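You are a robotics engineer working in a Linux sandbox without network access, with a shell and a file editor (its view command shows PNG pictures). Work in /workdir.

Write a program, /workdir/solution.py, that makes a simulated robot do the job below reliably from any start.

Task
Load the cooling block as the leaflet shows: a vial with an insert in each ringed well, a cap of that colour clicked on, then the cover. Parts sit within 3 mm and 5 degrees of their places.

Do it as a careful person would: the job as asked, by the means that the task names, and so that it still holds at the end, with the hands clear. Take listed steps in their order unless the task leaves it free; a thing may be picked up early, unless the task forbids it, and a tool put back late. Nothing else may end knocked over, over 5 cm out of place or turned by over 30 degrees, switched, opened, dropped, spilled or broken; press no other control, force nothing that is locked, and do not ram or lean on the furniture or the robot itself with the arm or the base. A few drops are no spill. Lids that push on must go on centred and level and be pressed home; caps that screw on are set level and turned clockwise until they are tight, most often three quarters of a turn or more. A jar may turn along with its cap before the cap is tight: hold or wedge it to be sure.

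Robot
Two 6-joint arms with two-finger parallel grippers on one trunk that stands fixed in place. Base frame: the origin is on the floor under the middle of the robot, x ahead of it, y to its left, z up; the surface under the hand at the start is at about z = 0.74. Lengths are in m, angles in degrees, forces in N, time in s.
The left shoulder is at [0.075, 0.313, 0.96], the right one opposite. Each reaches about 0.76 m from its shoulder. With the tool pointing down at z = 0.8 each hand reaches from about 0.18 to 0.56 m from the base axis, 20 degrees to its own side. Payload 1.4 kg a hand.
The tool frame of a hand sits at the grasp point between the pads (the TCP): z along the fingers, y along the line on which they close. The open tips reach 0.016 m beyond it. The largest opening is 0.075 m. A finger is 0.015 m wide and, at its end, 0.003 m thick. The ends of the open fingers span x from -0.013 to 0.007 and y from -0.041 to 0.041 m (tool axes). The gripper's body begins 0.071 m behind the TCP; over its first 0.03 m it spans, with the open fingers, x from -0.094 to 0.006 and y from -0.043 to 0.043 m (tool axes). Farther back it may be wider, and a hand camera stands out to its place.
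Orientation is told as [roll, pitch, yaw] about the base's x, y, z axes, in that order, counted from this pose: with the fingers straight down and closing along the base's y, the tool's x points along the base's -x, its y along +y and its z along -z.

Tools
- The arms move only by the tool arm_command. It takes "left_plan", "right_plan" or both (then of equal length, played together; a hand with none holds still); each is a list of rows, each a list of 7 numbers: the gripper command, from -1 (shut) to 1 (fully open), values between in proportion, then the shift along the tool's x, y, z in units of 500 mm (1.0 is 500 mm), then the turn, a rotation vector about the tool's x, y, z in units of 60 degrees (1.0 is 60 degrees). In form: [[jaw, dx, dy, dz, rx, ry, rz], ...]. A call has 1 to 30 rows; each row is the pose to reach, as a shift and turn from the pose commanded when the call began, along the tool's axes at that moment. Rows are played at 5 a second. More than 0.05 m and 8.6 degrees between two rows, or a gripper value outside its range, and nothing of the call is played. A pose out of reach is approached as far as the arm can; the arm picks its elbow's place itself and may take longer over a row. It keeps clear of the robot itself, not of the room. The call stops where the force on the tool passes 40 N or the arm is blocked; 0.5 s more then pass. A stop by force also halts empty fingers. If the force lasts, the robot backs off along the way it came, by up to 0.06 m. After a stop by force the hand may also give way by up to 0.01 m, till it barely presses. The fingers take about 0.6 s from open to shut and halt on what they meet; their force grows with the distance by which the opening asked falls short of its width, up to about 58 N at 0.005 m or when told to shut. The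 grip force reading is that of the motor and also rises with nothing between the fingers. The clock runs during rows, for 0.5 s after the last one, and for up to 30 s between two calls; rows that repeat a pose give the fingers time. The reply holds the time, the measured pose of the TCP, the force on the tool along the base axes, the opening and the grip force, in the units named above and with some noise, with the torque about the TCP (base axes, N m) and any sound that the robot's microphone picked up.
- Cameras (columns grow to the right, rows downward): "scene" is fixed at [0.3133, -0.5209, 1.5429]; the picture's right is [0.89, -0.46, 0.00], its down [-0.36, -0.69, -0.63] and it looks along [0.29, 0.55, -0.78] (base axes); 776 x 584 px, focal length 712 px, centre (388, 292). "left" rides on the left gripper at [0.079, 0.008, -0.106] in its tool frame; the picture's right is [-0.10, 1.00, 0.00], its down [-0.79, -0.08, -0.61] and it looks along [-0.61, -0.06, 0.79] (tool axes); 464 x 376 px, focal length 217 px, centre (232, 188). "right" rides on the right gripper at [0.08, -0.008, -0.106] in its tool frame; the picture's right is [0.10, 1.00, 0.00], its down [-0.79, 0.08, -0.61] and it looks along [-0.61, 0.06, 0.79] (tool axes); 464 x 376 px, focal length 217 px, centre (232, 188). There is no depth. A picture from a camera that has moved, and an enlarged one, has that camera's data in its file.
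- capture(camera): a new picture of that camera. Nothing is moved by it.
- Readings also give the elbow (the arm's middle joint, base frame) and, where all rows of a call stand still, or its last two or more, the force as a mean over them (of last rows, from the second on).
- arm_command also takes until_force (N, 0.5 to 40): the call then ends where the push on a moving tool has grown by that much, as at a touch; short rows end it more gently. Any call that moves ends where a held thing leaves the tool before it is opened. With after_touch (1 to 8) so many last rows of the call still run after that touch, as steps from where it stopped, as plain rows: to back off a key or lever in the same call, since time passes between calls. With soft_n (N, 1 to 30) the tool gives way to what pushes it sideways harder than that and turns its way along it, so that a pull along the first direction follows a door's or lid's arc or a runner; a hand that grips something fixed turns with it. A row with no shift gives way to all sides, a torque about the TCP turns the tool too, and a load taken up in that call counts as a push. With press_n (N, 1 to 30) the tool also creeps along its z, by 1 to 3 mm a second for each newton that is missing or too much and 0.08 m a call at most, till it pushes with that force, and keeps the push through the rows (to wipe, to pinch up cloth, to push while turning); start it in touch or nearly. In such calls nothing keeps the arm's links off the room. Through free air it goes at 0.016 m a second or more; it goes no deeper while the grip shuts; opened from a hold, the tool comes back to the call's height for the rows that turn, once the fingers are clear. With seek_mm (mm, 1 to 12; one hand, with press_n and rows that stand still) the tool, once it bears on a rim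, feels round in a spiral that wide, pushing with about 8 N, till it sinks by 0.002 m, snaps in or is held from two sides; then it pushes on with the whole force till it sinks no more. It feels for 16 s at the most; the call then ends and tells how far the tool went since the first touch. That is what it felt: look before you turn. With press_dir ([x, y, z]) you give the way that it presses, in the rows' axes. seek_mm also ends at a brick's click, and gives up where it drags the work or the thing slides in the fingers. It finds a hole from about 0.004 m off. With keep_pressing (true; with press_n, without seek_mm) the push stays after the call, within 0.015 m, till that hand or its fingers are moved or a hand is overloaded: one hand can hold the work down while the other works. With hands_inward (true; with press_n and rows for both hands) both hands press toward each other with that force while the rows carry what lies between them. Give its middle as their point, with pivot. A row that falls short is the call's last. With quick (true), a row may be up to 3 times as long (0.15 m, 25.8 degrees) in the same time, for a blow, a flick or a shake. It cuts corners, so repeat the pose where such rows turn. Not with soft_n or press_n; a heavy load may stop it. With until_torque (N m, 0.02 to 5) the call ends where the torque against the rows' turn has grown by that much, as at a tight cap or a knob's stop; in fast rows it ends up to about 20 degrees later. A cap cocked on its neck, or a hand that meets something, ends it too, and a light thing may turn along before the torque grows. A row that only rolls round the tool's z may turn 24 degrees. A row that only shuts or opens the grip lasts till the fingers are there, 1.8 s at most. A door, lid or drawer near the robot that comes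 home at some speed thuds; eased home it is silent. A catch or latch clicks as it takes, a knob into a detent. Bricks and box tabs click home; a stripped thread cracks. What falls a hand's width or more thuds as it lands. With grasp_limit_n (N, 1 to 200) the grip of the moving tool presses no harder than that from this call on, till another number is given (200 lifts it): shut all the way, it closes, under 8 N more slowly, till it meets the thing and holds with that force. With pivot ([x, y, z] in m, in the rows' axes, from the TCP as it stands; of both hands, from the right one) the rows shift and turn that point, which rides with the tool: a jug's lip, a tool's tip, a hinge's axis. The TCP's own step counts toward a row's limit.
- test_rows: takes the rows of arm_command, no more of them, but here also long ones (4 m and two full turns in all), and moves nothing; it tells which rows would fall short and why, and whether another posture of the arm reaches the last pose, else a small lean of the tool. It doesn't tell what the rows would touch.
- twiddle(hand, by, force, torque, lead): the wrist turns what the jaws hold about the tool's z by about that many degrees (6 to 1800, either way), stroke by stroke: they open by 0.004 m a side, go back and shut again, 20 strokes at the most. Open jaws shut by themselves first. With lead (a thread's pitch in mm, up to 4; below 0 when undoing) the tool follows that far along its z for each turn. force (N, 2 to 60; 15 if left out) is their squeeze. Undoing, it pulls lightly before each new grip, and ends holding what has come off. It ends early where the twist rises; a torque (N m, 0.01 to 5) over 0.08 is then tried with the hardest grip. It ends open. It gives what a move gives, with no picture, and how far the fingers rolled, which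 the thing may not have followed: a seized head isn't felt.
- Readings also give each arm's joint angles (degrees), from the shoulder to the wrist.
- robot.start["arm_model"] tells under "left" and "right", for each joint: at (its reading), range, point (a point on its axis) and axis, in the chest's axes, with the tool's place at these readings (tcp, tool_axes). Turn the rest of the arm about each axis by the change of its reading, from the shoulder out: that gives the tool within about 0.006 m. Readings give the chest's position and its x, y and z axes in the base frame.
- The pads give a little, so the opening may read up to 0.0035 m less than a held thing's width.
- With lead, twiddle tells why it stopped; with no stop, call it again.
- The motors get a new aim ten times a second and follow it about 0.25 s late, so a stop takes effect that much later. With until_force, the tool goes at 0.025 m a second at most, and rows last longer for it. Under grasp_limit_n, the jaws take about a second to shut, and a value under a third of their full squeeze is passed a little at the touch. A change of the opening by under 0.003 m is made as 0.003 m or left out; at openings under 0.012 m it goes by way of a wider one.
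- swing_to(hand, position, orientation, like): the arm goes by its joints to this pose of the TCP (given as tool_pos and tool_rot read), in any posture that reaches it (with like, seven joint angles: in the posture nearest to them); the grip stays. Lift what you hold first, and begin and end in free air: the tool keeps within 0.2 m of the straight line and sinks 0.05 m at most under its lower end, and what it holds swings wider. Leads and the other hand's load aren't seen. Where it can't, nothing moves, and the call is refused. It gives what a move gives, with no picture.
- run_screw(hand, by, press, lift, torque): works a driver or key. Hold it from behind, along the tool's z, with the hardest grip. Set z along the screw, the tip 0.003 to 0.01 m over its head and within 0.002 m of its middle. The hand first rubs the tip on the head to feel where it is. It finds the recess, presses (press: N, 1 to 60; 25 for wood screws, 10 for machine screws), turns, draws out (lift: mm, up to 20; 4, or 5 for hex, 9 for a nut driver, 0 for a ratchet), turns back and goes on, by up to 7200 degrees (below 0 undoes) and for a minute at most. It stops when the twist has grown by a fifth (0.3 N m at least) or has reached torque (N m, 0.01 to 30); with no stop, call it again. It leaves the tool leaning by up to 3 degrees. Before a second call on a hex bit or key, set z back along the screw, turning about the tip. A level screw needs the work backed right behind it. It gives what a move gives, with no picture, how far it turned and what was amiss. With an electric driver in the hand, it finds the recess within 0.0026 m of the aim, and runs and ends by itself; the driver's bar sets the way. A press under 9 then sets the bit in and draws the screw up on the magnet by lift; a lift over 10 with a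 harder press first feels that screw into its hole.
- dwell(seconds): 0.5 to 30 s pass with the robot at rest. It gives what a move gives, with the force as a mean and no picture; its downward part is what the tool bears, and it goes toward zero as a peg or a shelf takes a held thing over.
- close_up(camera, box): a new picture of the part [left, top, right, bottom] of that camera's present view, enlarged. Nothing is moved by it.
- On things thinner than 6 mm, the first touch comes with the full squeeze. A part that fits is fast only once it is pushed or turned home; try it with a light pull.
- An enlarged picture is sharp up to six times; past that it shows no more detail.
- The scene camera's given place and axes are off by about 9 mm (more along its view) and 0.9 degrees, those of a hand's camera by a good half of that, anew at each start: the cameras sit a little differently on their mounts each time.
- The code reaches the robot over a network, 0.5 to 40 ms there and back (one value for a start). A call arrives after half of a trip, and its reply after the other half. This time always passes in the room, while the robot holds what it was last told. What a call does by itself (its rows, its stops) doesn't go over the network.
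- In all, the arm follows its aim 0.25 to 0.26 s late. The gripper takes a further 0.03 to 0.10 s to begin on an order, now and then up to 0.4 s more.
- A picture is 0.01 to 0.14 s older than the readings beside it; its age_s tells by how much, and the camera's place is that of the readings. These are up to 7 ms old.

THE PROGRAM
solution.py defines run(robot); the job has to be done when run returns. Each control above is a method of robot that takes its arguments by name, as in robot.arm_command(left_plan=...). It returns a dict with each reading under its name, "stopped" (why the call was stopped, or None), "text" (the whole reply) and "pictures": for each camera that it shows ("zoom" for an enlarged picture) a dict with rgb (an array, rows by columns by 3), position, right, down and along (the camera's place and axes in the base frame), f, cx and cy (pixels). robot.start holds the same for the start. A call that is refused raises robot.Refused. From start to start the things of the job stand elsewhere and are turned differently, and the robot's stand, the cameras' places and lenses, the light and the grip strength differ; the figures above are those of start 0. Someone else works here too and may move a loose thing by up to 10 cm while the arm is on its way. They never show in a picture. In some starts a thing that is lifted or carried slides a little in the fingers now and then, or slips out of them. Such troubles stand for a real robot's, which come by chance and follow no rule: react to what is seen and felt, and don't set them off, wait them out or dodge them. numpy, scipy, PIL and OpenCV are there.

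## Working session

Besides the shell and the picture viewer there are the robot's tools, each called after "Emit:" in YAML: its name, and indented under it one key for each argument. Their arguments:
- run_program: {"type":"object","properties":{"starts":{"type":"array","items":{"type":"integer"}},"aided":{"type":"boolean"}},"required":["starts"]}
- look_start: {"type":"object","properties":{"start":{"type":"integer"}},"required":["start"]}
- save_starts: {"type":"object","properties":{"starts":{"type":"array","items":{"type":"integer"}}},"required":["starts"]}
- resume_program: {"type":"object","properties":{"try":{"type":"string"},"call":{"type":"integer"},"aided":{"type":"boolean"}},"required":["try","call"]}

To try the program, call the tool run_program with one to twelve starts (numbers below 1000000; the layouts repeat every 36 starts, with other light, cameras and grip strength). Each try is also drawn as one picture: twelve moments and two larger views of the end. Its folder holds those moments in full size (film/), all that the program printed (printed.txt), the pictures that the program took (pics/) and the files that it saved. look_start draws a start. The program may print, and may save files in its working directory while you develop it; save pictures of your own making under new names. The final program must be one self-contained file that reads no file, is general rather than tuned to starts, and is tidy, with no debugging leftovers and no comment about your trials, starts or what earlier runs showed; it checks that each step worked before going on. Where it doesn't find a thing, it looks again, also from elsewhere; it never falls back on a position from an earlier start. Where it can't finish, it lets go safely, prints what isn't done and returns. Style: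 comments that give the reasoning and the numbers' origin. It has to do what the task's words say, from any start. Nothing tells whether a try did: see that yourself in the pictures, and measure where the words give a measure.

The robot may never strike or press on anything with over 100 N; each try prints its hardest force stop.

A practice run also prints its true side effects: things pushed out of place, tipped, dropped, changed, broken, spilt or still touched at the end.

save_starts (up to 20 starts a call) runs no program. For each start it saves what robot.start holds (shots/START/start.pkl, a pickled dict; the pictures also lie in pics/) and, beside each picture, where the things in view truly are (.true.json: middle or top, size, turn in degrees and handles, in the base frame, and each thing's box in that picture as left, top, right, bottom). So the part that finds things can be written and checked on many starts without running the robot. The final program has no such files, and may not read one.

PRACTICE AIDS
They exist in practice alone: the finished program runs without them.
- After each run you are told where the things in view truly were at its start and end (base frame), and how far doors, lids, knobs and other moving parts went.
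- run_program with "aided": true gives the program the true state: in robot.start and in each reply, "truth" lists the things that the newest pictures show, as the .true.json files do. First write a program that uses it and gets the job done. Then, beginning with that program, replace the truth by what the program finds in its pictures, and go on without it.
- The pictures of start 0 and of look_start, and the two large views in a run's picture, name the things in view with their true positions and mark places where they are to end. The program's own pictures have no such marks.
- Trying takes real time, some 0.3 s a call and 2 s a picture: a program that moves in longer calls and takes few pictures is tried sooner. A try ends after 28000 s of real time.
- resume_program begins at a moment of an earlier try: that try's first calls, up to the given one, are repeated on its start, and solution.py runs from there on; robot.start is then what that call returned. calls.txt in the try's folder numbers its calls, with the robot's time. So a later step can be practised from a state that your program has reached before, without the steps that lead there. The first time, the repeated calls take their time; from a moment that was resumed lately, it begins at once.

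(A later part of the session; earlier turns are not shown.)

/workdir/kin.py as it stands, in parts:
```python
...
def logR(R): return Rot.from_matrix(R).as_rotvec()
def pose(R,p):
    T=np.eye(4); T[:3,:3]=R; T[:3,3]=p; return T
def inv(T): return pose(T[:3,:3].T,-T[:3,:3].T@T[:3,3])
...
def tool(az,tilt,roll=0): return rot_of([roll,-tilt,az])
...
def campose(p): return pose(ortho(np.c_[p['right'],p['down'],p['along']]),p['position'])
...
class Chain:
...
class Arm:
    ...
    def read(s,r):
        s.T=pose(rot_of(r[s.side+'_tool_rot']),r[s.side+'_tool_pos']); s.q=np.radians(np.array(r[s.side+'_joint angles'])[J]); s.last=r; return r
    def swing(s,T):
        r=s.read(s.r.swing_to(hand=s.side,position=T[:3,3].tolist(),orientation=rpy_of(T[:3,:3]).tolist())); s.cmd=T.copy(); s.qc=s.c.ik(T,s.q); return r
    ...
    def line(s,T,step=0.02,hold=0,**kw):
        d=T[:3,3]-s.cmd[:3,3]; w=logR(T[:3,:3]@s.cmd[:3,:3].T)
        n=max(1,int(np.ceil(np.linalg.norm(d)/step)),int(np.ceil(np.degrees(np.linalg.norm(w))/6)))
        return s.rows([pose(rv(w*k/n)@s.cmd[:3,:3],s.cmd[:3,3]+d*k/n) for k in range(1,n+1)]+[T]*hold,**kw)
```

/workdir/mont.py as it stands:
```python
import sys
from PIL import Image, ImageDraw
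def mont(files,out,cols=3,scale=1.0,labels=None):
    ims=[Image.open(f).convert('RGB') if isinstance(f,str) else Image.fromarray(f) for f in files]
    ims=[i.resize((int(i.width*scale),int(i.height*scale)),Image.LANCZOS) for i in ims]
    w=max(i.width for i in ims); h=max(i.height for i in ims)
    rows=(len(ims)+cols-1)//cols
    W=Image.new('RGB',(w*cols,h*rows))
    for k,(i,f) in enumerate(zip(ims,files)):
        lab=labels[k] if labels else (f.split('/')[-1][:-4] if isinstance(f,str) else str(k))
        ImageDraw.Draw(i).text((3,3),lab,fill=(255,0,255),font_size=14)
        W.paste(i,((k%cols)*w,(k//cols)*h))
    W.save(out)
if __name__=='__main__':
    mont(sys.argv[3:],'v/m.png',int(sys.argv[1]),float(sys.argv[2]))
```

```bash
cd /workdir; cat $(ls -d runs/*start8 | tail -1)/out.txt
```

```text
swing 3.0 dp [-3.5 -4.7  2.2] dq [ 0.6 -0.4  0.2 -0.1 -0.3 -0.1] [-4.6, 2.3, 0.1]
     None dp [-3.27 -3.99  1.92] dq [ 0.47 -0.37  0.25 -0.07 -0.33 -0.12]
     None dp [-2.61 -2.78  2.06] dq [ 0.32 -0.44  0.36 -0.12 -0.35 -0.13]
     None dp [-2.63 -2.8   2.06] dq [ 0.32 -0.44  0.36 -0.12 -0.36 -0.13]
     None dp [-2.67 -2.75  1.93] dq [ 0.31 -0.39  0.28 -0.03 -0.36 -0.13]
     None dp [-2.18 -3.1   1.76] dq [ 0.31 -0.19 -0.04  0.13 -0.35 -0.11]
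     None dp [-1.99 -3.26  2.02] dq [ 0.31 -0.18 -0.13  0.17 -0.37 -0.13]
     None dp [-1.99 -3.29  2.15] dq [ 0.31 -0.19 -0.12  0.17 -0.38 -0.13]
     None dp [-1.98 -3.29  2.26] dq [ 0.31 -0.21 -0.12  0.18 -0.38 -0.13]
down2 4.6 dp [-1.4 -3.3  4.3] dq [ 0.3 -0.3 -0.4  0.5 -0.3 -0.1] [-0.4, 0.0, 0.7]
     None dp [-1.67 -3.49  4.23] dq [ 0.32 -0.33 -0.34  0.44 -0.34 -0.12]
     None dp [-1.67 -3.38  4.23] dq [ 0.31 -0.35 -0.31  0.43 -0.35 -0.13]
     None dp [-1.67 -3.38  4.22] dq [ 0.31 -0.34 -0.32  0.43 -0.35 -0.13]
     None dp [-1.57 -3.38  4.22] dq [ 0.3  -0.32 -0.35  0.45 -0.35 -0.13]
     None dp [-1.57 -3.38  4.22] dq [ 0.3  -0.32 -0.36  0.45 -0.35 -0.13]
     None dp [-1.57 -3.38  4.22] dq [ 0.3  -0.32 -0.36  0.45 -0.35 -0.13]
     None dp [-1.57 -3.38  4.22] dq [ 0.3  -0.32 -0.36  0.45 -0.35 -0.13]
down2 6.0 dp [-1.2 -3.5  4.4] dq [ 0.3 -0.3 -0.5  0.6 -0.3 -0.1] [0.7, 0.0, 0.4]
     None dp [-1.61 -3.12  4.59] dq [ 0.27 -0.34 -0.43  0.6  -0.36 -0.13]
     None dp [-1.61 -3.12  4.59] dq [ 0.27 -0.34 -0.42  0.6  -0.36 -0.13]
     None dp [-1.61 -3.11  4.59] dq [ 0.27 -0.34 -0.42  0.6  -0.36 -0.13]
     None dp [-1.61 -3.11  4.59] dq [ 0.27 -0.34 -0.43  0.6  -0.36 -0.13]
     None dp [-1.61 -3.11  4.59] dq [ 0.27 -0.34 -0.43  0.6  -0.36 -0.13]
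     None dp [-1.6  -3.1   4.59] dq [ 0.27 -0.34 -0.43  0.6  -0.36 -0.13]
     None dp [-1.6  -3.1   4.59] dq [ 0.27 -0.34 -0.43  0.6  -0.36 -0.13]
down2 7.4 dp [-0.9 -3.2  5.2] dq [ 0.3 -0.3 -0.5  0.7 -0.3 -0.1] [0.8, -0.2, 0.1]
     None dp [-1.45 -3.28  5.04] dq [ 0.28 -0.4  -0.41  0.57 -0.36 -0.14]
     None dp [-1.44 -3.28  5.06] dq [ 0.28 -0.4  -0.41  0.56 -0.36 -0.13]
     None dp [-1.44 -3.28  5.16] dq [ 0.28 -0.41 -0.42  0.58 -0.36 -0.13]
     None dp [-1.44 -3.27  5.16] dq [ 0.28 -0.41 -0.42  0.58 -0.36 -0.13]
     None dp [-1.44 -3.27  5.16] dq [ 0.28 -0.41 -0.42  0.58 -0.36 -0.13]
     None dp [-1.44 -3.27  5.15] dq [ 0.28 -0.41 -0.42  0.58 -0.36 -0.13]
     None dp [-1.44 -3.27  5.15] dq [ 0.28 -0.41 -0.42  0.58 -0.36 -0.13]
down2 8.8 dp [-1.1 -3.3  4.8] dq [ 0.3 -0.3 -0.6  0.7 -0.3 -0.1] [-0.6, -0.8, 0.3]
     None dp [-1.3  -3.21  4.69] dq [ 0.26 -0.29 -0.55  0.67 -0.37 -0.14]
     None dp [-1.3  -3.2   4.69] dq [ 0.26 -0.29 -0.55  0.67 -0.37 -0.13]
     None dp [-1.3  -3.2   4.69] dq [ 0.26 -0.29 -0.55  0.67 -0.37 -0.13]
     None dp [-1.3  -3.2   4.69] dq [ 0.26 -0.29 -0.55  0.67 -0.37 -0.13]
     None dp [-1.3  -3.2   4.68] dq [ 0.26 -0.28 -0.55  0.68 -0.37 -0.13]
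     None dp [-1.3  -3.2   4.68] dq [ 0.26 -0.28 -0.55  0.68 -0.37 -0.13]
     None dp [-1.3  -3.2   4.68] dq [ 0.26 -0.28 -0.55  0.68 -0.37 -0.13]
tiny 10.2 dp [-1.   -3.2   4.71] dq [ 0.3 -0.3 -0.6  0.7 -0.3 -0.1] [0.4, 0.3, 0.5]
dwell 11.3 dp [-1.   -3.1   4.71] dq [ 0.3 -0.3 -0.6  0.7 -0.3 -0.1] [0.1, 0.5, 0.1]
tiny 12.0 dp [-1.   -3.    4.62] dq [ 0.3 -0.3 -0.6  0.7 -0.3 -0.1] [-0.2, -0.7, 0.7]
dwell 13.1 dp [-1.   -3.    4.62] dq [ 0.3 -0.3 -0.6  0.7 -0.3 -0.1] [-0.1, 0.1, 0.6]
tiny 13.8 dp [-1.   -2.9   4.63] dq [ 0.3 -0.3 -0.6  0.7 -0.3 -0.1] [-0.5, -0.6, 0.8]
dwell 14.8 dp [-1.   -2.8   4.53] dq [ 0.2 -0.3 -0.6  0.7 -0.3 -0.1] [0.0, 0.0, 1.1]
tiny 15.6 dp [-1.   -2.8   4.54] dq [ 0.2 -0.3 -0.6  0.7 -0.3 -0.1] [0.8, 1.0, 0.5]
dwell 16.6 dp [-0.7  -2.7   4.34] dq [ 0.2 -0.3 -0.6  0.7 -0.3 -0.1] [0.5, 0.3, 1.1]
tiny 17.3 dp [-0.7  -2.7   4.35] dq [ 0.2 -0.3 -0.6  0.7 -0.3 -0.1] [-0.3, -0.9, 0.6]
dwell 18.4 dp [-0.7  -2.6   4.25] dq [ 0.2 -0.3 -0.6  0.7 -0.3 -0.1] [0.5, -0.1, 0.7]
tiny 19.1 dp [-0.7  -2.6   4.26] dq [ 0.2 -0.3 -0.6  0.7 -0.3 -0.1] [-1.1, -0.1, 0.1]
dwell 20.1 dp [-0.7  -2.5   4.26] dq [ 0.2 -0.3 -0.6  0.7 -0.3 -0.1] [-0.4, 0.1, 0.4]
0.2 20.9 dp [-0.8  -2.2   3.96] dq [ 0.2 -0.2 -0.6  0.8 -0.3 -0.1] [-0.2, 0.6, 1.4]
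dwell 21.9 dp [-0.7  -2.3   4.16] dq [ 0.2 -0.2 -0.6  0.7 -0.3 -0.1] [-0.9, 0.2, 0.2]
0.2 22.6 dp [-0.7  -2.3   4.36] dq [ 0.2 -0.2 -0.7  0.7 -0.3 -0.1] [-1.3, 0.2, 1.8]
dwell 23.7 dp [-0.6  -2.2   4.26] dq [ 0.2 -0.2 -0.7  0.7 -0.3 -0.1] [-0.5, 0.1, 1.0]
0.2 24.4 dp [-0.6  -2.2   4.46] dq [ 0.2 -0.2 -0.7  0.7 -0.3 -0.1] [0.0, 0.0, 0.5]
dwell 25.4 dp [-0.6  -2.1   4.46] dq [ 0.2 -0.2 -0.7  0.7 -0.3 -0.1] [-1.2, 1.4, 0.1]
0.2 26.2 dp [-0.5  -2.3   4.06] dq [ 0.2 -0.2 -0.5  0.5 -0.3 -0.1] [0.9, -0.2, -0.2]
dwell 27.2 dp [-0.5  -2.4   3.96] dq [ 0.2 -0.2 -0.5  0.5 -0.3 -0.1] [0.3, 0.2, 0.2]
0.2 27.9 dp [-0.5  -2.3   4.16] dq [ 0.2 -0.2 -0.5  0.5 -0.3 -0.1] [-0.2, -0.4, 1.0]
dwell 29.0 dp [-0.5  -2.3   4.06] dq [ 0.2 -0.2 -0.5  0.5 -0.3 -0.1] [-0.6, -0.3, 1.9]
0.2 29.7 dp [-0.5  -2.3   4.26] dq [ 0.2 -0.3 -0.5  0.5 -0.3 -0.1] [-0.3, -0.3, 0.5]
dwell 30.8 dp [-0.5  -2.2   4.16] dq [ 0.2 -0.3 -0.5  0.5 -0.3 -0.1] [0.0, -0.2, 1.0]
updown 34.2 dp [ 1.   -1.7   5.36] dq [-0.  -0.1 -1.   1.  -0.3 -0.1] [-0.1, 0.7, 0.5]
dwell 35.3 dp [ 1.   -1.6   5.26] dq [-0.  -0.1 -1.   1.  -0.3 -0.1] [-0.6, 0.1, 0.3]
updown 38.7 dp [ 0.4  -1.1   4.56] dq [-0.  -0.3 -0.6  0.7 -0.3 -0.1] [0.9, 0.0, 0.0]
dwell 39.8 dp [ 0.3  -1.1   4.56] dq [-0.  -0.3 -0.6  0.7 -0.3 -0.1] [0.6, 0.0, 1.0]
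updown 43.2 dp [ 0.   -0.3   4.86] dq [-0.  -0.5 -0.2  0.5 -0.3 -0.1] [0.1, 0.6, 0.2]
dwell 44.3 dp [ 0.   -0.3   4.76] dq [-0.  -0.5 -0.2  0.5 -0.3 -0.1] [-0.4, 0.4, 0.4]
updown 47.8 dp [ 0.9  -1.1   3.26] dq [-0.  -0.2 -0.5  0.4 -0.3 -0.1] [-0.4, -0.2, 0.5]
dwell 48.8 dp [ 0.9  -1.1   3.26] dq [-0.  -0.2 -0.5  0.4 -0.3 -0.1] [-0.6, -0.7, -0.2]
updown 52.3 dp [ 2.2  -1.6   4.96] dq [-0.1  0.  -1.1  0.9 -0.3 -0.1] [-0.3, 0.9, 0.4]
dwell 53.3 dp [ 2.2  -1.5   4.96] dq [-0.1  0.  -1.1  0.9 -0.3 -0.1] [1.1, 0.3, 0.1]
updown 56.8 dp [-0.1  -0.6   5.16] dq [-0.  -0.6 -0.2  0.5 -0.3  0. ] [0.5, 0.5, 0.6]
dwell 57.8 dp [-0.1  -0.6   5.16] dq [-0.  -0.6 -0.2  0.5 -0.3  0. ] [0.2, -0.1, 0.0]
updown slow 65.7 dp [ 0.5  -0.8   4.56] dq [-0.  -0.5 -0.1  0.2 -0.2  0. ] [0.5, 0.4, 0.6]
updown slow 73.6 dp [ 1.1  -1.7   3.96] dq [-0.  -0.2 -0.5  0.3 -0.2  0. ] [-0.4, -0.3, 0.6]
updown slow 81.5 dp [ 1.   -0.8   4.36] dq [-0.  -0.4 -0.3  0.3 -0.2 -0.1] [-0.7, 0.4, 0.9]
updown slow 89.3 dp [ 0.8  -0.7   4.76] dq [-0.  -0.4 -0.2  0.3 -0.2  0. ] [0.9, -1.0, 0.6]
updown slow 97.2 dp [ 0.6  -1.4   4.56] dq [ 0.1 -0.5 -0.1  0.1 -0.2  0. ] [-0.4, -0.7, -0.5]
updown slow 105.1 dp [ 1.3  -1.5   5.26] dq [-0.  -0.4 -0.5  0.4 -0.2  0. ] [-0.3, 0.1, 1.0]
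taken
```

```bash
cd /workdir; cat > an3.py <<'E'
import pickle,cv2
from kin import *
from scipy.optimize import least_squares
from scipy import ndimage as ndi
np.set_printoptions(precision=2,suppress=True,linewidth=200)
def proj(pic,C,P):
    x=(np.atleast_2d(P)-C[:3,3])@C[:3,:3]
    return x[:,:2]/x[:,2:]*pic['f']+[pic['cx']-.5,pic['cy']-.5]
def rect(pic,C,c,z,half,res):
    g=np.arange(-half,half,res); X,Y=np.meshgrid(-g,-g,indexing='ij')
    uv=proj(pic,C,np.c_[X.ravel()+c[0],Y.ravel()+c[1],np.full(X.size,z)]).reshape(*X.shape,2).astype(np.float32)
    return cv2.remap(pic['rgb'],uv[...,0],uv[...,1],cv2.INTER_LINEAR)
if __name__=='__main__':
    start,log=pickle.load(open('runs/005_start8/log.pkl','rb'))
    from mont import mont
    ims=[rect(e['pic'],campose(e['pic']),[0.49,-0.01],0.766,0.1,0.0005) for e in log if e['kind']=='pose']
    mont(ims[:6]+ims[26:32],'v/m.png',4)
E
python3 an3.py
```

```text
(no output)
```

View /workdir/v/m.png

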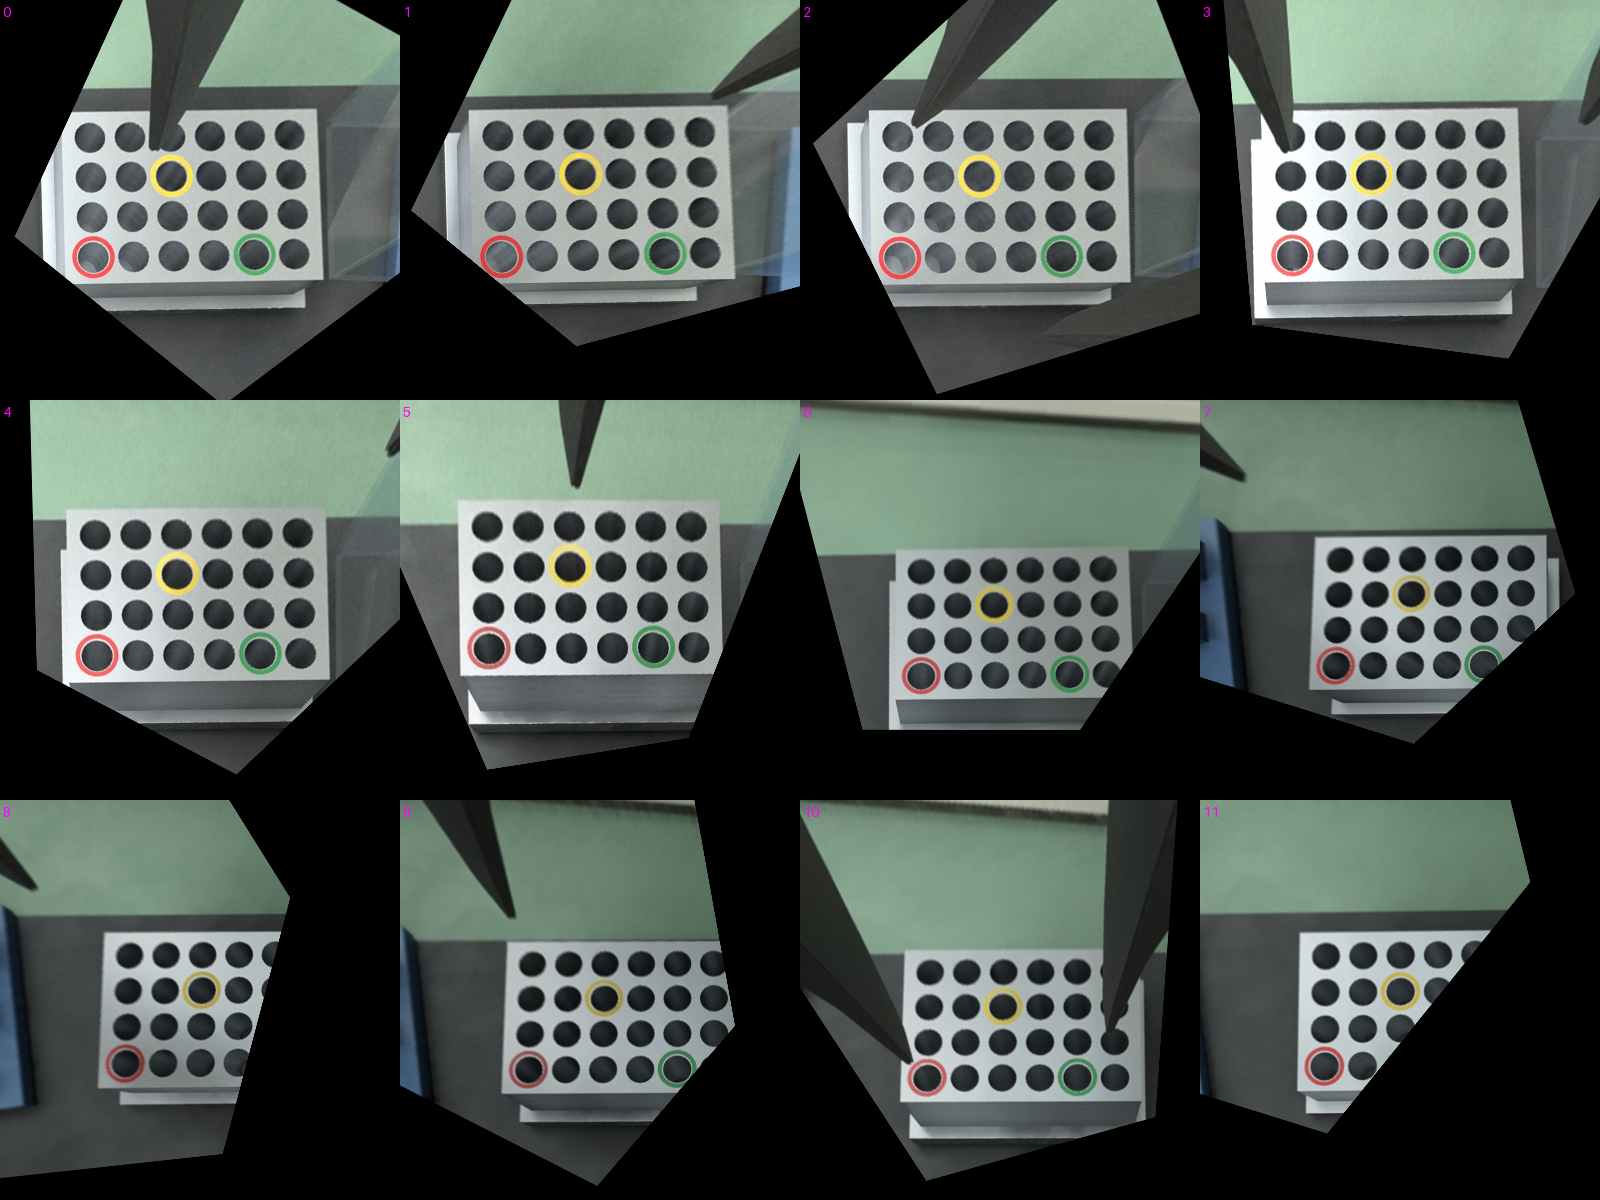

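```bash
cd /workdir; cat > an4.py <<'E'
from an3 import *
import itertools
def unproj(pic,C,uv,z):
    d=np.c_[(uv-[pic['cx']-.5,pic['cy']-.5])/pic['f'],np.ones(len(uv))]@C[:3,:3].T
    return C[:3,3]+d*((z-C[2,3])/d[:,2])[:,None]
GRID=np.array([[(i-1.5)*.02,(2.5-j)*.02,0] for i in range(4) for j in range(6)])
def coarse(pic,C,c):
    res=.0005; half=.12
    im=rect(pic,C,c,0.766,half,res); g=cv2.GaussianBlur(im.max(2).astype(np.float32),(0,0),1)
    cl=cv2.morphologyEx(g,cv2.MORPH_CLOSE,cv2.getStructuringElement(cv2.MORPH_ELLIPSE,(41,41)))
    m=(g<0.72*cl).astype(np.uint8); n,lab,st,ce=cv2.connectedComponentsWithStats(m)
    ok=[k for k in range(1,n) if 400<st[k,4]<1000 and 0.7<st[k,4]/(st[k,2]*st[k,3])<0.85 and .75<st[k,2]/st[k,3]<1.3]
    P=np.c_[c[0]+half-ce[ok,1]*res,c[1]+half-ce[ok,0]*res]
    hsv=cv2.cvtColor(im,cv2.COLOR_RGB2HSV); a=np.linspace(0,6.28,24)
    best=None
    for k,p in zip(ok,P):
        r=np.sqrt(st[k,4]/np.pi)*1.25; s=hsv[(ce[k,1]+r*np.sin(a)).astype(int),(ce[k,0]+r*np.cos(a)).astype(int)]
        v=np.mean((s[:,1]>70)&(s[:,0]>17)&(s[:,0]<35))
        if best is None or v>best[0]: best=(v,p)
    if best[0]<.4: return None
    off=best[1]-GRID[14,:2]; d=np.sort(np.linalg.norm(P[:,None]-P[None],axis=2),1)[:,1]; sc=np.median(d)/.02
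    G=best[1]+(GRID[:,:2]-GRID[14,:2])*sc
    D=np.linalg.norm(P[:,None]-G[None],axis=2); i=D.argmin(1); k=D.min(1)<.007
    uv=proj(pic,C,np.c_[P[k],np.full(k.sum(),.766)]); W=GRID[i[k]]+[c[0],c[1],.766]
    f=lambda x:(proj(pic,C@pose(rv(x[:3]),x[3:]),W)-uv).ravel()
    x=least_squares(f,np.zeros(6)).x
    return C@pose(rv(x[:3]),x[3:])
def fine(pic,C,c,rad=0.0078):
    g=pic['rgb'].astype(np.float32).mean(2); a=np.arange(32)/32*2*np.pi
    U=np.c_[np.cos(a),np.sin(a),0*a]; ring=[0,4,14]
    W=np.repeat(np.delete(GRID,ring,0),32,0)+[c[0],c[1],.766]; U=np.tile(U,(21,1)); Tn=np.c_[-U[:,1],U[:,0],U[:,2]]
    for it in range(3):
        P=W+U*rad; uv=proj(pic,C,P); t=proj(pic,C,P+Tn*1e-4)-uv; n=np.c_[t[:,1],-t[:,0]]; n/=np.linalg.norm(n,axis=1)[:,None]
        n*=np.sign(((proj(pic,C,P+U*1e-4)-uv)*n).sum(1))[:,None]
        s=np.arange(-3,3.01,.25); S=uv[:,None]+s[None,:,None]*n[:,None]
        pr=ndi.map_coordinates(g,[S[...,1],S[...,0]],order=1,cval=np.nan); gr=ndi.gaussian_filter1d(pr,2,axis=1,order=1)*4
        ok=np.isfinite(gr).all(1); gr[~ok]=0; k=gr.argmax(1); ok&=(k>2)&(k<len(s)-3)&(gr.max(1)>12)&(pr[:,-1]>110)
        k=np.clip(k,1,len(s)-2); r=np.arange(len(k)); y0,y1,y2=gr[r,k-1],gr[r,k],gr[r,k+1]; o=s[k]+.25*.5*(y0-y2)/(y0-2*y1+y2-1e-9)
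        E=(uv+o[:,None]*n)[ok]
        def f(x): return ((proj(pic,C@pose(rv(x[:3]),x[3:6]),W[ok]+U[ok]*(rad+x[6]))-E)*n[ok]).sum(1)-x[7]
        so=least_squares(f,np.zeros(8),loss='cauchy',f_scale=.3,x_scale=[.01]*3+[.001]*4+[1]); x=so.x; C=C@pose(rv(x[:3]),x[3:6]); rad+=x[6]
    return C,rad,x[7],ok.sum(),np.median(np.abs(so.fun))*1.48
if __name__=='__main__':
    start,log=pickle.load(open('runs/005_start8/log.pkl','rb')); c=[0.49,-0.01]; out=[]
    for e in log:
        C0=campose(e['pic']); C=coarse(e['pic'],C0,c)
        if C is None: continue
        C,rad,b,n,rms=fine(e['pic'],C,c)
        e['C']=C; e['rms']=rms; out.append({k:v for k,v in e.items() if k!='pic'}|{'C0':C0})
        if e['kind']=='pose' and len(out)%2: print(e['side'],'dp',1000*(C-C0)[:3,3],'dr',np.degrees(logR(C[:3,:3]@C0[:3,:3].T)),'rad %.3f b %.2f n %d rms %.2f'%(rad*1000,b,n,rms))
    pickle.dump((start,out),open('pnp8.pkl','wb'))
E
time python3 an4.py
```

```text
left dp [-2.59 -0.57 -4.94] dr [-0.54 -1.11 -1.24] rad 7.747 b 0.37 n 657 rms 0.11
left dp [-0.96  1.31 -4.63] dr [-0.6  -0.55 -0.77] rad 7.818 b 0.54 n 672 rms 0.12Traceback (most recent call last):
  File "/workdir/an4.py", line 46, in <module>
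    C0=campose(e['pic']); C=coarse(e['pic'],C0,c)
                            ~~~~~~^^^^^^^^^^^^^^^
  File "/workdir/an4.py", line 17, in coarse
    r=np.sqrt(st[k,4]/np.pi)*1.25; s=hsv[(ce[k,1]+r*np.sin(a)).astype(int),(ce[k,0]+r*np.cos(a)).astype(int)]
                                     ~~~^^^^^^^^^^^^^^^^^^^^^^^^^^^^^^^^^^^^^^^^^^^^^^^^^^^^^^^^^^^^^^^^^^^^^
IndexError: index 485 is out of bounds for axis 1 with size 480

real	0m1.141s
user	0m1.524s
sys	0m0.237s
```

```bash
cd /workdir; sed -i 's/s=hsv\[(ce\[k,1\]+r\*np.sin(a)).astype(int),(ce\[k,0\]+r\*np.cos(a)).astype(int)\]/s=hsv[(ce[k,1]+r*np.sin(a)).astype(int).clip(0,479),(ce[k,0]+r*np.cos(a)).astype(int).clip(0,479)]/' an4.py; sed -i "s/g=pic\['rgb'\].astype(np.float32).mean(2); a=np.arange(32)/g=(255*(pic['rgb'].astype(np.float32)\/255)**2.2).mean(2); a=np.arange(32)/; s/gr.max(1)>12)&(pr\[:,-1\]>110)/gr.max(1)>8)\&(pr[:,-1]>40)/" an4.py; time python3 an4.py
```

```text
left dp [-2.63 -0.51 -5.07] dr [-0.56 -1.14 -1.24] rad 7.738 b 0.14 n 657 rms 0.13
left dp [-0.96  1.36 -4.73] dr [-0.62 -0.56 -0.77] rad 7.759 b 0.19 n 672 rms 0.14
left dp [-1.03  1.01 -3.57] dr [-0.27 -0.55 -0.95] rad 7.748 b 0.17 n 672 rms 0.13
left dp [-2.06  0.41 -3.24] dr [-0.28 -0.54 -0.98] rad 7.740 b 0.16 n 672 rms 0.14
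left dp [-0.52  0.17 -3.69] dr [-0.25 -0.89 -0.94] rad 7.778 b 0.24 n 666 rms 0.14
left dp [-2.21  1.12 -3.8 ] dr [-0.41 -0.21 -0.86] rad 7.737 b 0.14 n 672 rms 0.12
left dp [-3.1   0.26 -3.46] dr [-0.65 -0.46 -0.93] rad 7.706 b 0.13 n 663 rms 0.13
left dp [-1.26 -0.58 -3.71] dr [-0.27 -1.15 -1.13] rad 7.735 b 0.14 n 672 rms 0.13
left dp [-1.03  1.22 -4.08] dr [-0.05 -0.99 -1.01] rad 7.747 b 0.16 n 577 rms 0.14
left dp [-0.73  0.96 -5.37] dr [-0.51 -0.49 -0.81] rad 7.705 b 0.06 n 655 rms 0.14
left dp [-0.56 -0.92 -2.74] dr [ 0.02 -1.19 -1.08] rad 7.743 b 0.16 n 672 rms 0.13
left dp [-0.73 -1.41 -3.61] dr [-0.27 -1.23 -1.14] rad 7.727 b 0.13 n 658 rms 0.14
left dp [-0.89 -0.19 -3.44] dr [-0.24 -0.82 -1.09] rad 7.746 b 0.17 n 609 rms 0.14
right dp [-7.09  8.95  5.2 ] dr [ 0.53 -2.46 -0.14] rad 7.726 b 0.15 n 663 rms 0.12
right dp [-6.97  5.58  6.82] dr [-0.23 -2.66 -0.61] rad 7.767 b 0.23 n 460 rms 0.10
right dp [-5.17  8.31  2.6 ] dr [ 0.15 -2.66 -0.09] rad 7.716 b 0.13 n 628 rms 0.11
right dp [-6.17  7.74  4.93] dr [-0.62 -2.75  0.01] rad 7.754 b 0.20 n 640 rms 0.12
right dp [-8.88  9.45  5.08] dr [-0.03 -2.53 -0.24] rad 7.770 b 0.23 n 589 rms 0.11
right dp [-6.46  8.09  3.59] dr [-0.01 -2.67 -0.32] rad 7.757 b 0.22 n 629 rms 0.11
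right dp [-7.23  9.94  2.99] dr [-0.06 -2.66 -0.08] rad 7.788 b 0.27 n 648 rms 0.10
right dp [-7.31  8.83  5.75] dr [-0.22 -2.6  -0.15] rad 7.749 b 0.19 n 655 rms 0.12
right dp [-5.86  6.41  6.09] dr [ 0.32 -2.42 -0.59] rad 7.721 b 0.14 n 672 rms 0.10
right dp [-6.06  6.28  5.98] dr [-0.4  -2.71 -0.49] rad 7.732 b 0.16 n 670 rms 0.11
right dp [-5.62  8.11  4.61] dr [ 0.04 -2.57 -0.14] rad 7.743 b 0.17 n 672 rms 0.11
right dp [-8.26  8.19  5.85] dr [-0.11 -2.56 -0.46] rad 7.767 b 0.24 n 445 rms 0.10
right dp [-4.55  7.14  3.03] dr [ 0.21 -2.54 -0.35] rad 7.745 b 0.18 n 657 rms 0.12
real	0m20.858s
user	0m39.703s
sys	0m1.274s
```

```bash
cd /workdir; cat > an5.py <<'E'
from an4 import *
start,log=pickle.load(open('pnp8.pkl','rb'))
for side in ['left','right']:
    c=Chain(start,side); M=inv(c.T0)@campose(start['pictures'][side])
    L=[e for e in log if e['side']==side and e['rms']<.2]
    for e in L:
        e['q']=c.ik(e['C0']@inv(M),np.radians(np.array(e['r'][side+'_joint angles'])[J])); e['qc']=c.ik(e['cmd'],e['q'])
    def grav(q):
        T,Jm=c.fk(q,True); return Jm[2]
    def res(x,E,mode):
        r=[]
        for e in E:
            q=e['q']+x[:6]
            if mode>=1: q=q+x[12:18]*grav(e['q'])
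            if mode>=2: q=q+x[18:24]*(e['qc']-e['q'])
            C=c.fk(q)@M@pose(rv(x[6:9]),x[9:12]); 
            tip=np.r_[(inv(M))[:3,3],1]
            r.append(np.r_[(C@tip-e['C']@tip)[:3]*1000,np.degrees(logR(C[:3,:3]@e['C'][:3,:3].T))])
        return np.array(r)
    P=[e for e in L if e['kind']=='pose']
    sig=np.r_[[.03]*6,[.01]*3,[.005]*3,[.05]*6,[1]*6]
    for mode in (0,1,2):
        so=least_squares(lambda x:np.r_[(res(x,P,mode)*[1,1,1,3,3,3]).ravel()/.3,x/sig],np.zeros(24),x_scale=sig); x=so.x
        print(side,mode,'rms',res(x,P,mode).std(0),'\n  dq',np.degrees(x[:6]),'mount',np.degrees(x[6:9]),1000*x[9:12],'g',x[12:18]*57.3,'b',x[18:24])
    r=res(x,[e for e in L if e['kind']=='step'],2); S=[e for e in L if e['kind']=='step']
    print('steps',r.mean(0),r.std(0))
    if side=='left':
      for e,v in zip(S,r):
        if e['j'] in (0,4): print(e['j'],e['d'],v)
E
time python3 an5.py
```

```text
left 0 rms [0.46 1.13 0.61 0.13 0.1  0.13] 
  dq [ 0.24 -0.86  1.49 -1.58 -0.14 -0.76] mount [ 0.11 -0.05  0.08] [-0.48 -3.18  0.91] g [0. 0. 0. 0. 0. 0.] b [0. 0. 0. 0. 0. 0.]
left 1 rms [0.44 1.11 0.38 0.11 0.06 0.13] 
  dq [ 0.26 -2.39  2.63 -1.58 -0.09 -0.75] mount [ 0.08 -0.06  0.07] [-0.45 -4.18  1.78] g [-0.   -2.83  3.94 -3.81 -3.3  -5.57] b [0. 0. 0. 0. 0. 0.]
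left 2 rms [0.44 0.92 0.32 0.12 0.05 0.1 ] 
  dq [ 0.26 -2.16  2.6  -1.62 -0.06 -0.75] mount [ 0.06 -0.07  0.06] [-0.35 -3.66  1.01] g [-0.   -2.7   4.16 -3.6  -4.12 -4.29] b [-0.45 -0.05 -0.02 -0.   -0.04 -0.07]
steps [-0.25 -0.22  0.08  0.02  0.05  0.02] [0.51 0.65 0.21 0.03 0.04 0.08]
0 0.4 [-0.56 -0.58  0.17 -0.01  0.07 -0.03]
0 0.8 [-0.19  0.03  0.15 -0.02  0.09 -0.01]
0 1.2 [-0.54 -0.52  0.16  0.02  0.02 -0.02]
0 1.6 [-0.32 -0.32  0.09 -0.01  0.05 -0.  ]
0 2.0 [-0.83 -0.55  0.25 -0.01  0.03 -0.06]
0 1.6 [-0.14  0.22  0.31 -0.01  0.05  0.02]
0 1.2 [0.07 0.54 0.16 0.01 0.03 0.11]
0 0.8 [-0.14 -0.08 -0.35  0.02  0.09  0.02]
0 0.4 [-0.21 -0.13  0.16  0.02  0.04  0.03]
0 0 [-0.33 -0.59 -0.25  0.13  0.05 -0.05]
0 -0.4 [0.1  0.09 0.03 0.   0.09 0.1 ]
0 -0.8 [ 0.38  0.43 -0.16  0.02  0.06  0.09]
0 -1.2 [ 0.04  0.11 -0.1   0.03  0.04  0.07]
0 -1.6 [ 0.1   0.18 -0.37  0.05  0.05  0.05]
0 -1.2 [-1.48 -1.49 -0.41  0.08  0.09 -0.11]
0 -0.8 [-0.46 -0.79  0.25  0.08 -0.02 -0.09]
0 -0.4 [-0.48 -0.52  0.08 -0.01  0.08 -0.02]
0 0 [-0.37 -0.54 -0.25  0.03  0.07 -0.04]
4 0.4 [-0.23 -0.23  0.33  0.02  0.03  0.03]
4 0.8 [0.34 0.4  0.29 0.01 0.04 0.1 ]
4 1.2 [-0.68 -0.52  0.28  0.04 -0.01 -0.03]
4 1.6 [-0.67 -0.77  0.15  0.04  0.05 -0.02]
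4 2.0 [-0.21 -0.4   0.13  0.03  0.03 -0.02]
4 1.6 [-0.02 -0.2   0.13  0.02  0.04  0.03]
4 1.2 [ 0.28  0.5   0.04 -0.02  0.06  0.11]
4 0.8 [1.08 1.68 0.38 0.01 0.03 0.26]
4 0.4 [-1.21 -1.49 -0.04  0.05  0.04 -0.11]
4 0 [-0.53 -0.37  0.04 -0.01  0.07  0.01]
4 -0.4 [-0.01  0.36 -0.1   0.05  0.06  0.08]
4 -0.8 [-0.52 -0.44  0.02  0.05  0.05 -0.01]
4 -1.2 [-0.87 -0.91 -0.17 -0.01  0.09 -0.04]
4 -1.6 [-0.11  0.07  0.01 -0.    0.1   0.03]
4 -1.2 [0.36 0.61 0.01 0.02 0.1  0.11]
4 -0.8 [0.69 0.81 0.55 0.   0.07 0.16]
4 -0.4 [0.26 0.14 0.33 0.   0.04 0.09]
4 0 [0.35 0.77 0.11 0.04 0.04 0.12]
right 0 rms [1.02 1.06 1.22 0.23 0.16 0.18] 
  dq [ 1.22 -1.17  1.82 -2.48  1.81  0.75] mount [-0.15 -0.21 -0.14] [ 2.15  3.79 -3.31] g [0. 0. 0. 0. 0. 0.] b [0. 0. 0. 0. 0. 0.]
right 1 rms [0.99 0.94 0.45 0.23 0.12 0.17] 
  dq [ 1.24 -4.08  4.62 -2.75  1.81  0.77] mount [-0.13 -0.21 -0.13] [ 1.94  2.86 -1.9 ] g [ 0.   -5.16  8.44 -5.69 -7.02 -3.68] b [0. 0. 0. 0. 0. 0.]
right 2 rms [0.82 0.86 0.44 0.23 0.11 0.13] 
  dq [ 1.2  -3.89  4.37 -2.64  1.81  0.76] mount [-0.22 -0.2  -0.12] [ 2.08  3.09 -1.75] g [ 0.   -4.83  7.75 -5.09 -6.22 -3.89] b [-0.56 -0.02 -0.1  -0.12 -0.4  -0.03]
steps [-0.42  0.16 -0.2  -0.02  0.04  0.  ] [0.4  0.61 0.21 0.05 0.04 0.07]
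real	0m6.177s
user	0m6.257s
sys	0m0.089s
```

```bash
cd /workdir; cat > solution.py <<'E'
import sys,pickle; sys.path.insert(0,'/workdir')
from kin import *
def zoom(robot,a,P,half):
    M=a.mount; C=a.T@M; x=(inv(C)@np.r_[P,1])[:3]; f=a.f
    u,v=232+f*x[0]/x[2],188+f*x[1]/x[2]; h=max(39,f*half/x[2])
    box=[max(0,int(u-h)),max(0,int(v-h*.81)),min(464,int(u+h)),min(376,int(v+h*.81))]
    return robot.close_up(camera=a.side,box=box)['pictures']['zoom']
def run(robot):
    log=[]; tr=robot.start['truth']
    def c(n,k=0): return np.array([t for t in tr if t['name']==n][k]['centre'])
    B=c('vial cooling block'); B[2]=.766
    A={}
    for side in ['left','right']:
        a=A[side]=Arm(robot,side); p=robot.start['pictures'][side]; a.mount=inv(a.c.T0)@campose(p); a.f=p['f']
    L,R=A['left'],A['right']
    def shot(a,name,P,half): log.append(dict(name=name,side=a.side,T=a.T,r=a.last,pic=zoom(robot,a,P,half)))
    R.swing(pose(tool(0,0),[0.3,-0.35,0.95]))
    for az,t in [(-10,10),(-40,25),(-60,35),(-25,30)]:
        L.swing(pose(tool(az,t),B+[-0.01,0.01,0.06])); L.read(robot.dwell(seconds=0.5)); shot(L,'block',B,0.085)
    for az,t,P,nm in [(0,35,c('amber vial',1)+[-0.0,0,0.05],'vial'),(30,20,c('vial insert',1)+[0,0,0.05],'insert'),(0,25,c('green snap cap')+[-0.01,0,0.04],'cap')]:
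        L.line(pose(L.cmd[:3,:3],L.cmd[:3,3]+[0,0,0.04])); L.swing(pose(tool(az,t),P+[0,0,0.03])); L.line(pose(tool(az,t),P)); L.read(robot.dwell(seconds=0.5))
        shot(L,nm+'wide',c('vial board'),0.1)
        shot(L,nm,c({'vial':'amber vial','insert':'vial insert','cap':'green snap cap'}[nm],0 if nm=='cap' else 1),0.035 if nm=='vial' else 0.025)
    L.line(pose(L.cmd[:3,:3],L.cmd[:3,3]+[0,0,0.06]))
    L.swing(pose(tool(-35,25),B+[-0.01,0.0,0.07])); L.line(pose(tool(-35,25),B+[-0.01,0.0,0.04]),jaw=-0.6)
    for az,t,d in [(55,30,0.1),(25,30,0.1)]:
        P=L.T[:3,3]-d*np.array([np.cos(np.radians(az)),np.sin(np.radians(az)),0])+[0,0,0.01]
        try: R.swing(pose(tool(az,t),P))
        except robot.Refused as e: print(e); continue
        R.read(robot.dwell(seconds=0.5))
        shot(R,'blockR',B,0.1); shot(R,'fing',L.T[:3,3],0.04); shot(R,'fingwide',L.T[:3,3],0.16)
    shot(L,'block',B,0.085); shot(L,'fing',L.T[:3,3],0.025)
    pickle.dump((robot.start,log),open('log.pkl','wb'))
E
```

```text
(no output)
```

Emit:
run_program:
  starts: [31]
  aided: true

```text
start 31: the program ran to its end; ended at 27 s after 38 calls; force stops 0; side effects: none; picture: runs/008_start31/film.png
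truly, at the start (base frame, m): amber vial middle [0.534, 0.24, 0.77], turned -93.0 degrees; vial insert middle [0.49, 0.243, 0.768], turned -93.0 degrees; amber vial middle [0.531, 0.196, 0.77], turned -93.0 degrees; vial insert middle [0.487, 0.198, 0.768], turned -93.0 degrees; amber vial middle [0.529, 0.151, 0.77], turned -93.0 degrees; vial insert middle [0.485, 0.153, 0.768], turned -93.0 degrees; clear block cover middle [0.472, -0.271, 0.782], turned 5.0 degrees; red snap cap middle [0.445, 0.156, 0.752], turned -93.0 degrees; yellow snap cap middle [0.45, 0.245, 0.752], turned -93.0 degrees; green snap cap middle [0.447, 0.2, 0.752], turned -93.0 degrees; vial board middle [0.495, 0.198, 0.752], turned -93.0 degrees; vial cooling block middle [0.49, -0.01, 0.753], turned -90.0 degrees; cover board middle [0.497, -0.204, 0.744], turned -97.0 degrees; yellow duster middle [0.608, 0.396, 0.757], its own corners [[0.501, 0.466, 0.741], [0.505, 0.363, 0.741], [0.697, 0.387, 0.741], [0.648, 0.505, 0.741]], 33% lying open
truly, at the end (base frame, m): amber vial middle [0.534, 0.24, 0.77], turned -93.0 degrees; vial insert middle [0.49, 0.243, 0.768], turned -93.0 degrees; amber vial middle [0.531, 0.196, 0.77], turned -93.0 degrees; vial insert middle [0.487, 0.198, 0.768], turned -93.0 degrees; amber vial middle [0.529, 0.151, 0.77], turned -93.0 degrees; vial insert middle [0.485, 0.153, 0.768], turned -93.0 degrees; clear block cover middle [0.472, -0.271, 0.782], turned 5.0 degrees; red snap cap middle [0.445, 0.156, 0.752], turned -93.0 degrees; yellow snap cap middle [0.45, 0.245, 0.752], turned -93.0 degrees; green snap cap middle [0.447, 0.2, 0.752], turned -93.0 degrees; vial cooling block middle [0.49, -0.01, 0.753], turned -90.0 degrees; cover board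 middle [0.497, -0.204, 0.744], turned -97.0 degrees; vial board middle [0.495, 0.198, 0.752], turned -93.0 degrees; vial set leaflet middle [0.759, -0.062, 0.873], turned -77.0 degrees; yellow duster middle [0.608, 0.396, 0.757], its own corners [[0.501, 0.466, 0.741], [0.505, 0.363, 0.741], [0.697, 0.387, 0.741], [0.648, 0.505, 0.741]], 33% lying open
it found no way there; nothing moved
it found no way there; nothing moved
```

```bash
cd /workdir; python3 - <<'E'
import pickle,glob
from mont import mont
d=sorted(glob.glob('runs/*start31'))[-1]
s,log=pickle.load(open(d+'/log.pkl','rb'))
L=log[4:16]+log[-1:]
L=[e for e in L if e['name']!='blockR']+[log[10]]
mont([e['pic']['rgb'][::-1,::-1] for e in L],'v/m.png',4,1.0,[e['name'] for e in L])
E
```

```text
(no output)
```

View /workdir/v/m.png

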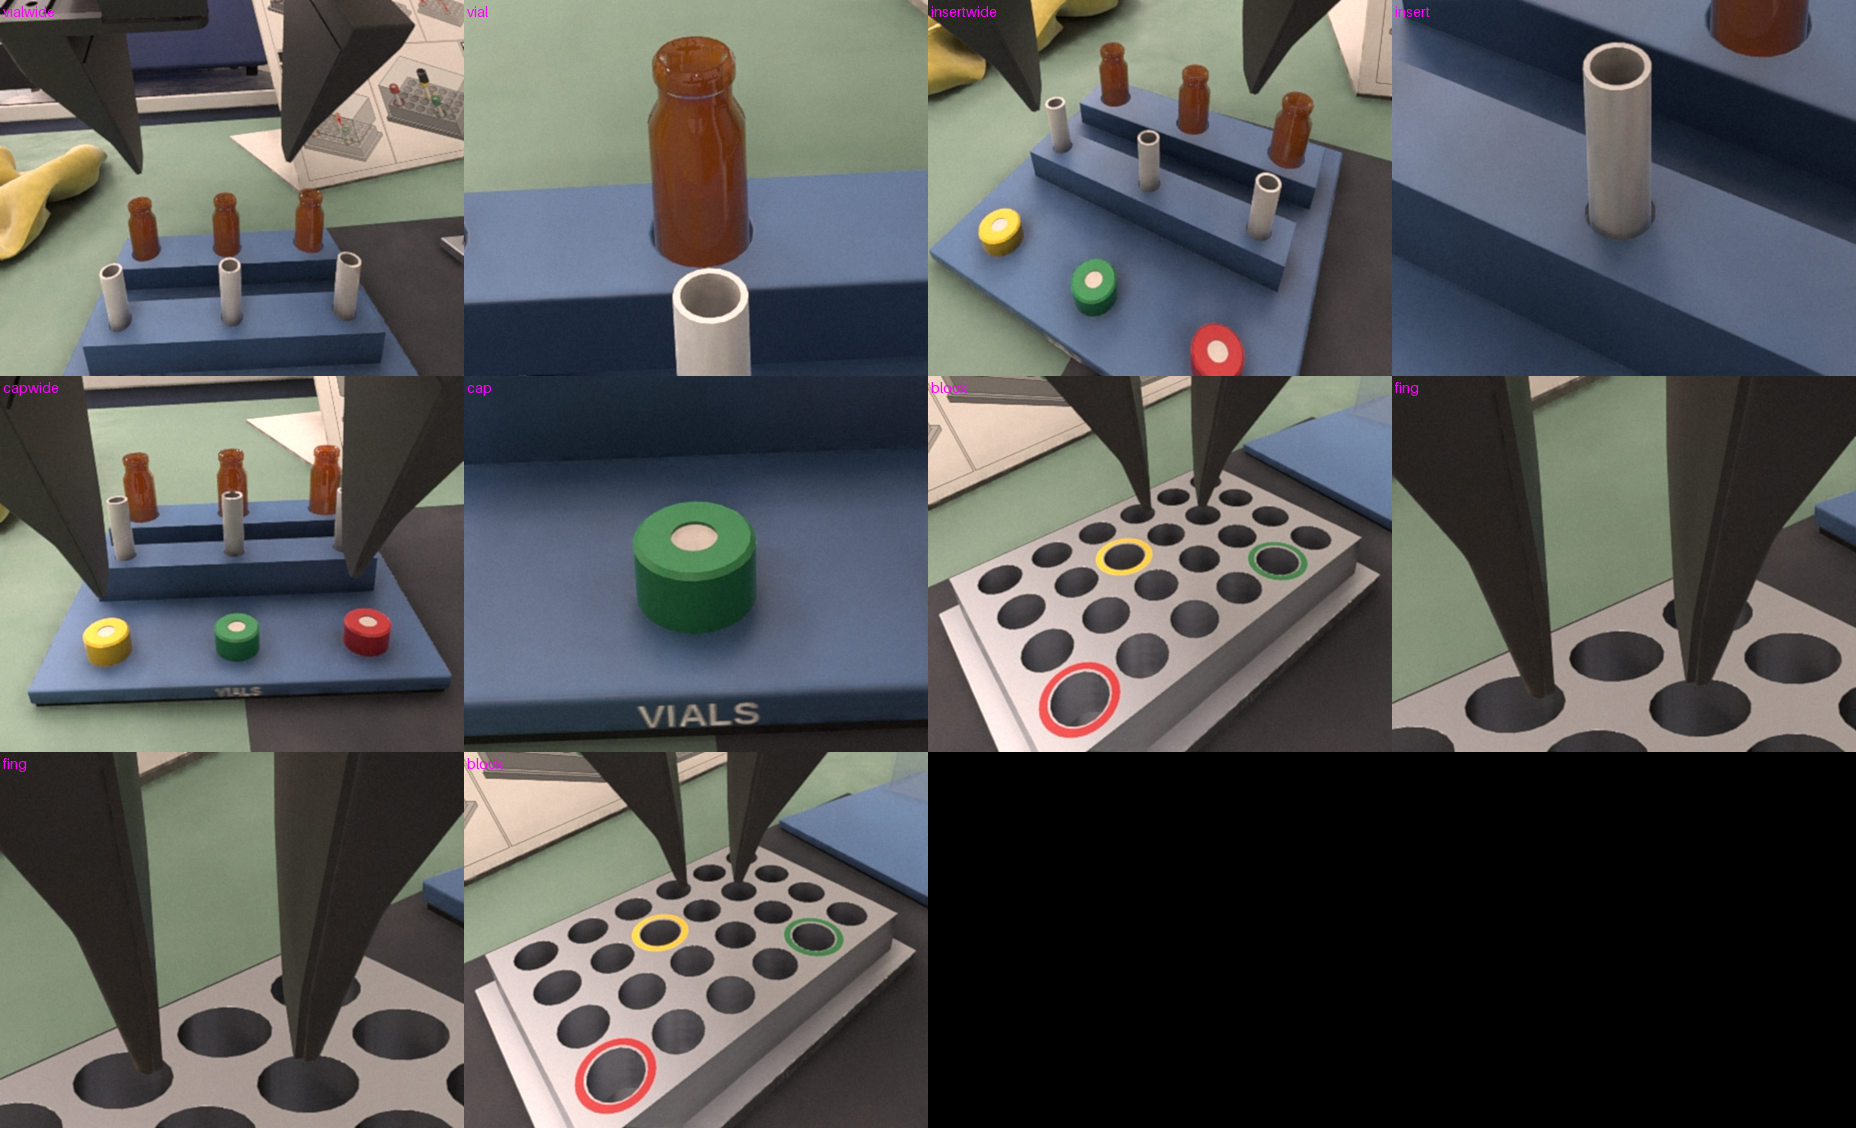

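```bash
cd /workdir; python3 - <<'E'
s=open('solution.py').read()
a=s.index("    for az,t,P,nm in"); b=s.index("    pickle.dump")
s=s[:a]+'''    L.swing(pose(tool(-35,25),B+[-0.01,0.0,0.07])); L.line(pose(tool(-35,25),B+[-0.01,0.0,0.035]),jaw=-0.6)
    for az,t,d,h in [(55,35,0.24,0.07),(55,35,0.2,0.07),(55,35,0.17,0.05),(55,35,0.14,0.04),(30,35,0.2,0.07),(30,35,0.17,0.05),(30,35,0.14,0.05),(10,35,0.17,0.05)]:
        P=L.T[:3,3]-d*np.array([np.cos(np.radians(az)),np.sin(np.radians(az)),0])+[0,0,h]
        T=pose(tool(az,t),P); q=R.c.ik(T,R.q); 
        try: R.swing(T)
        except robot.Refused as e: print(az,d,e,np.degrees(q).round()); continue
        R.read(robot.dwell(seconds=0.5))
        shot(R,'blockR',B,0.1); shot(R,'fing',L.T[:3,3],0.04); shot(R,'fingwide',L.T[:3,3],0.16)
    L.read(robot.dwell(seconds=0.5))
    shot(L,'block',B,0.085); shot(L,'fing',L.T[:3,3],0.025)
'''+s[b:]
open('solution.py','w').write(s)
E
```

```text
(no output)
```

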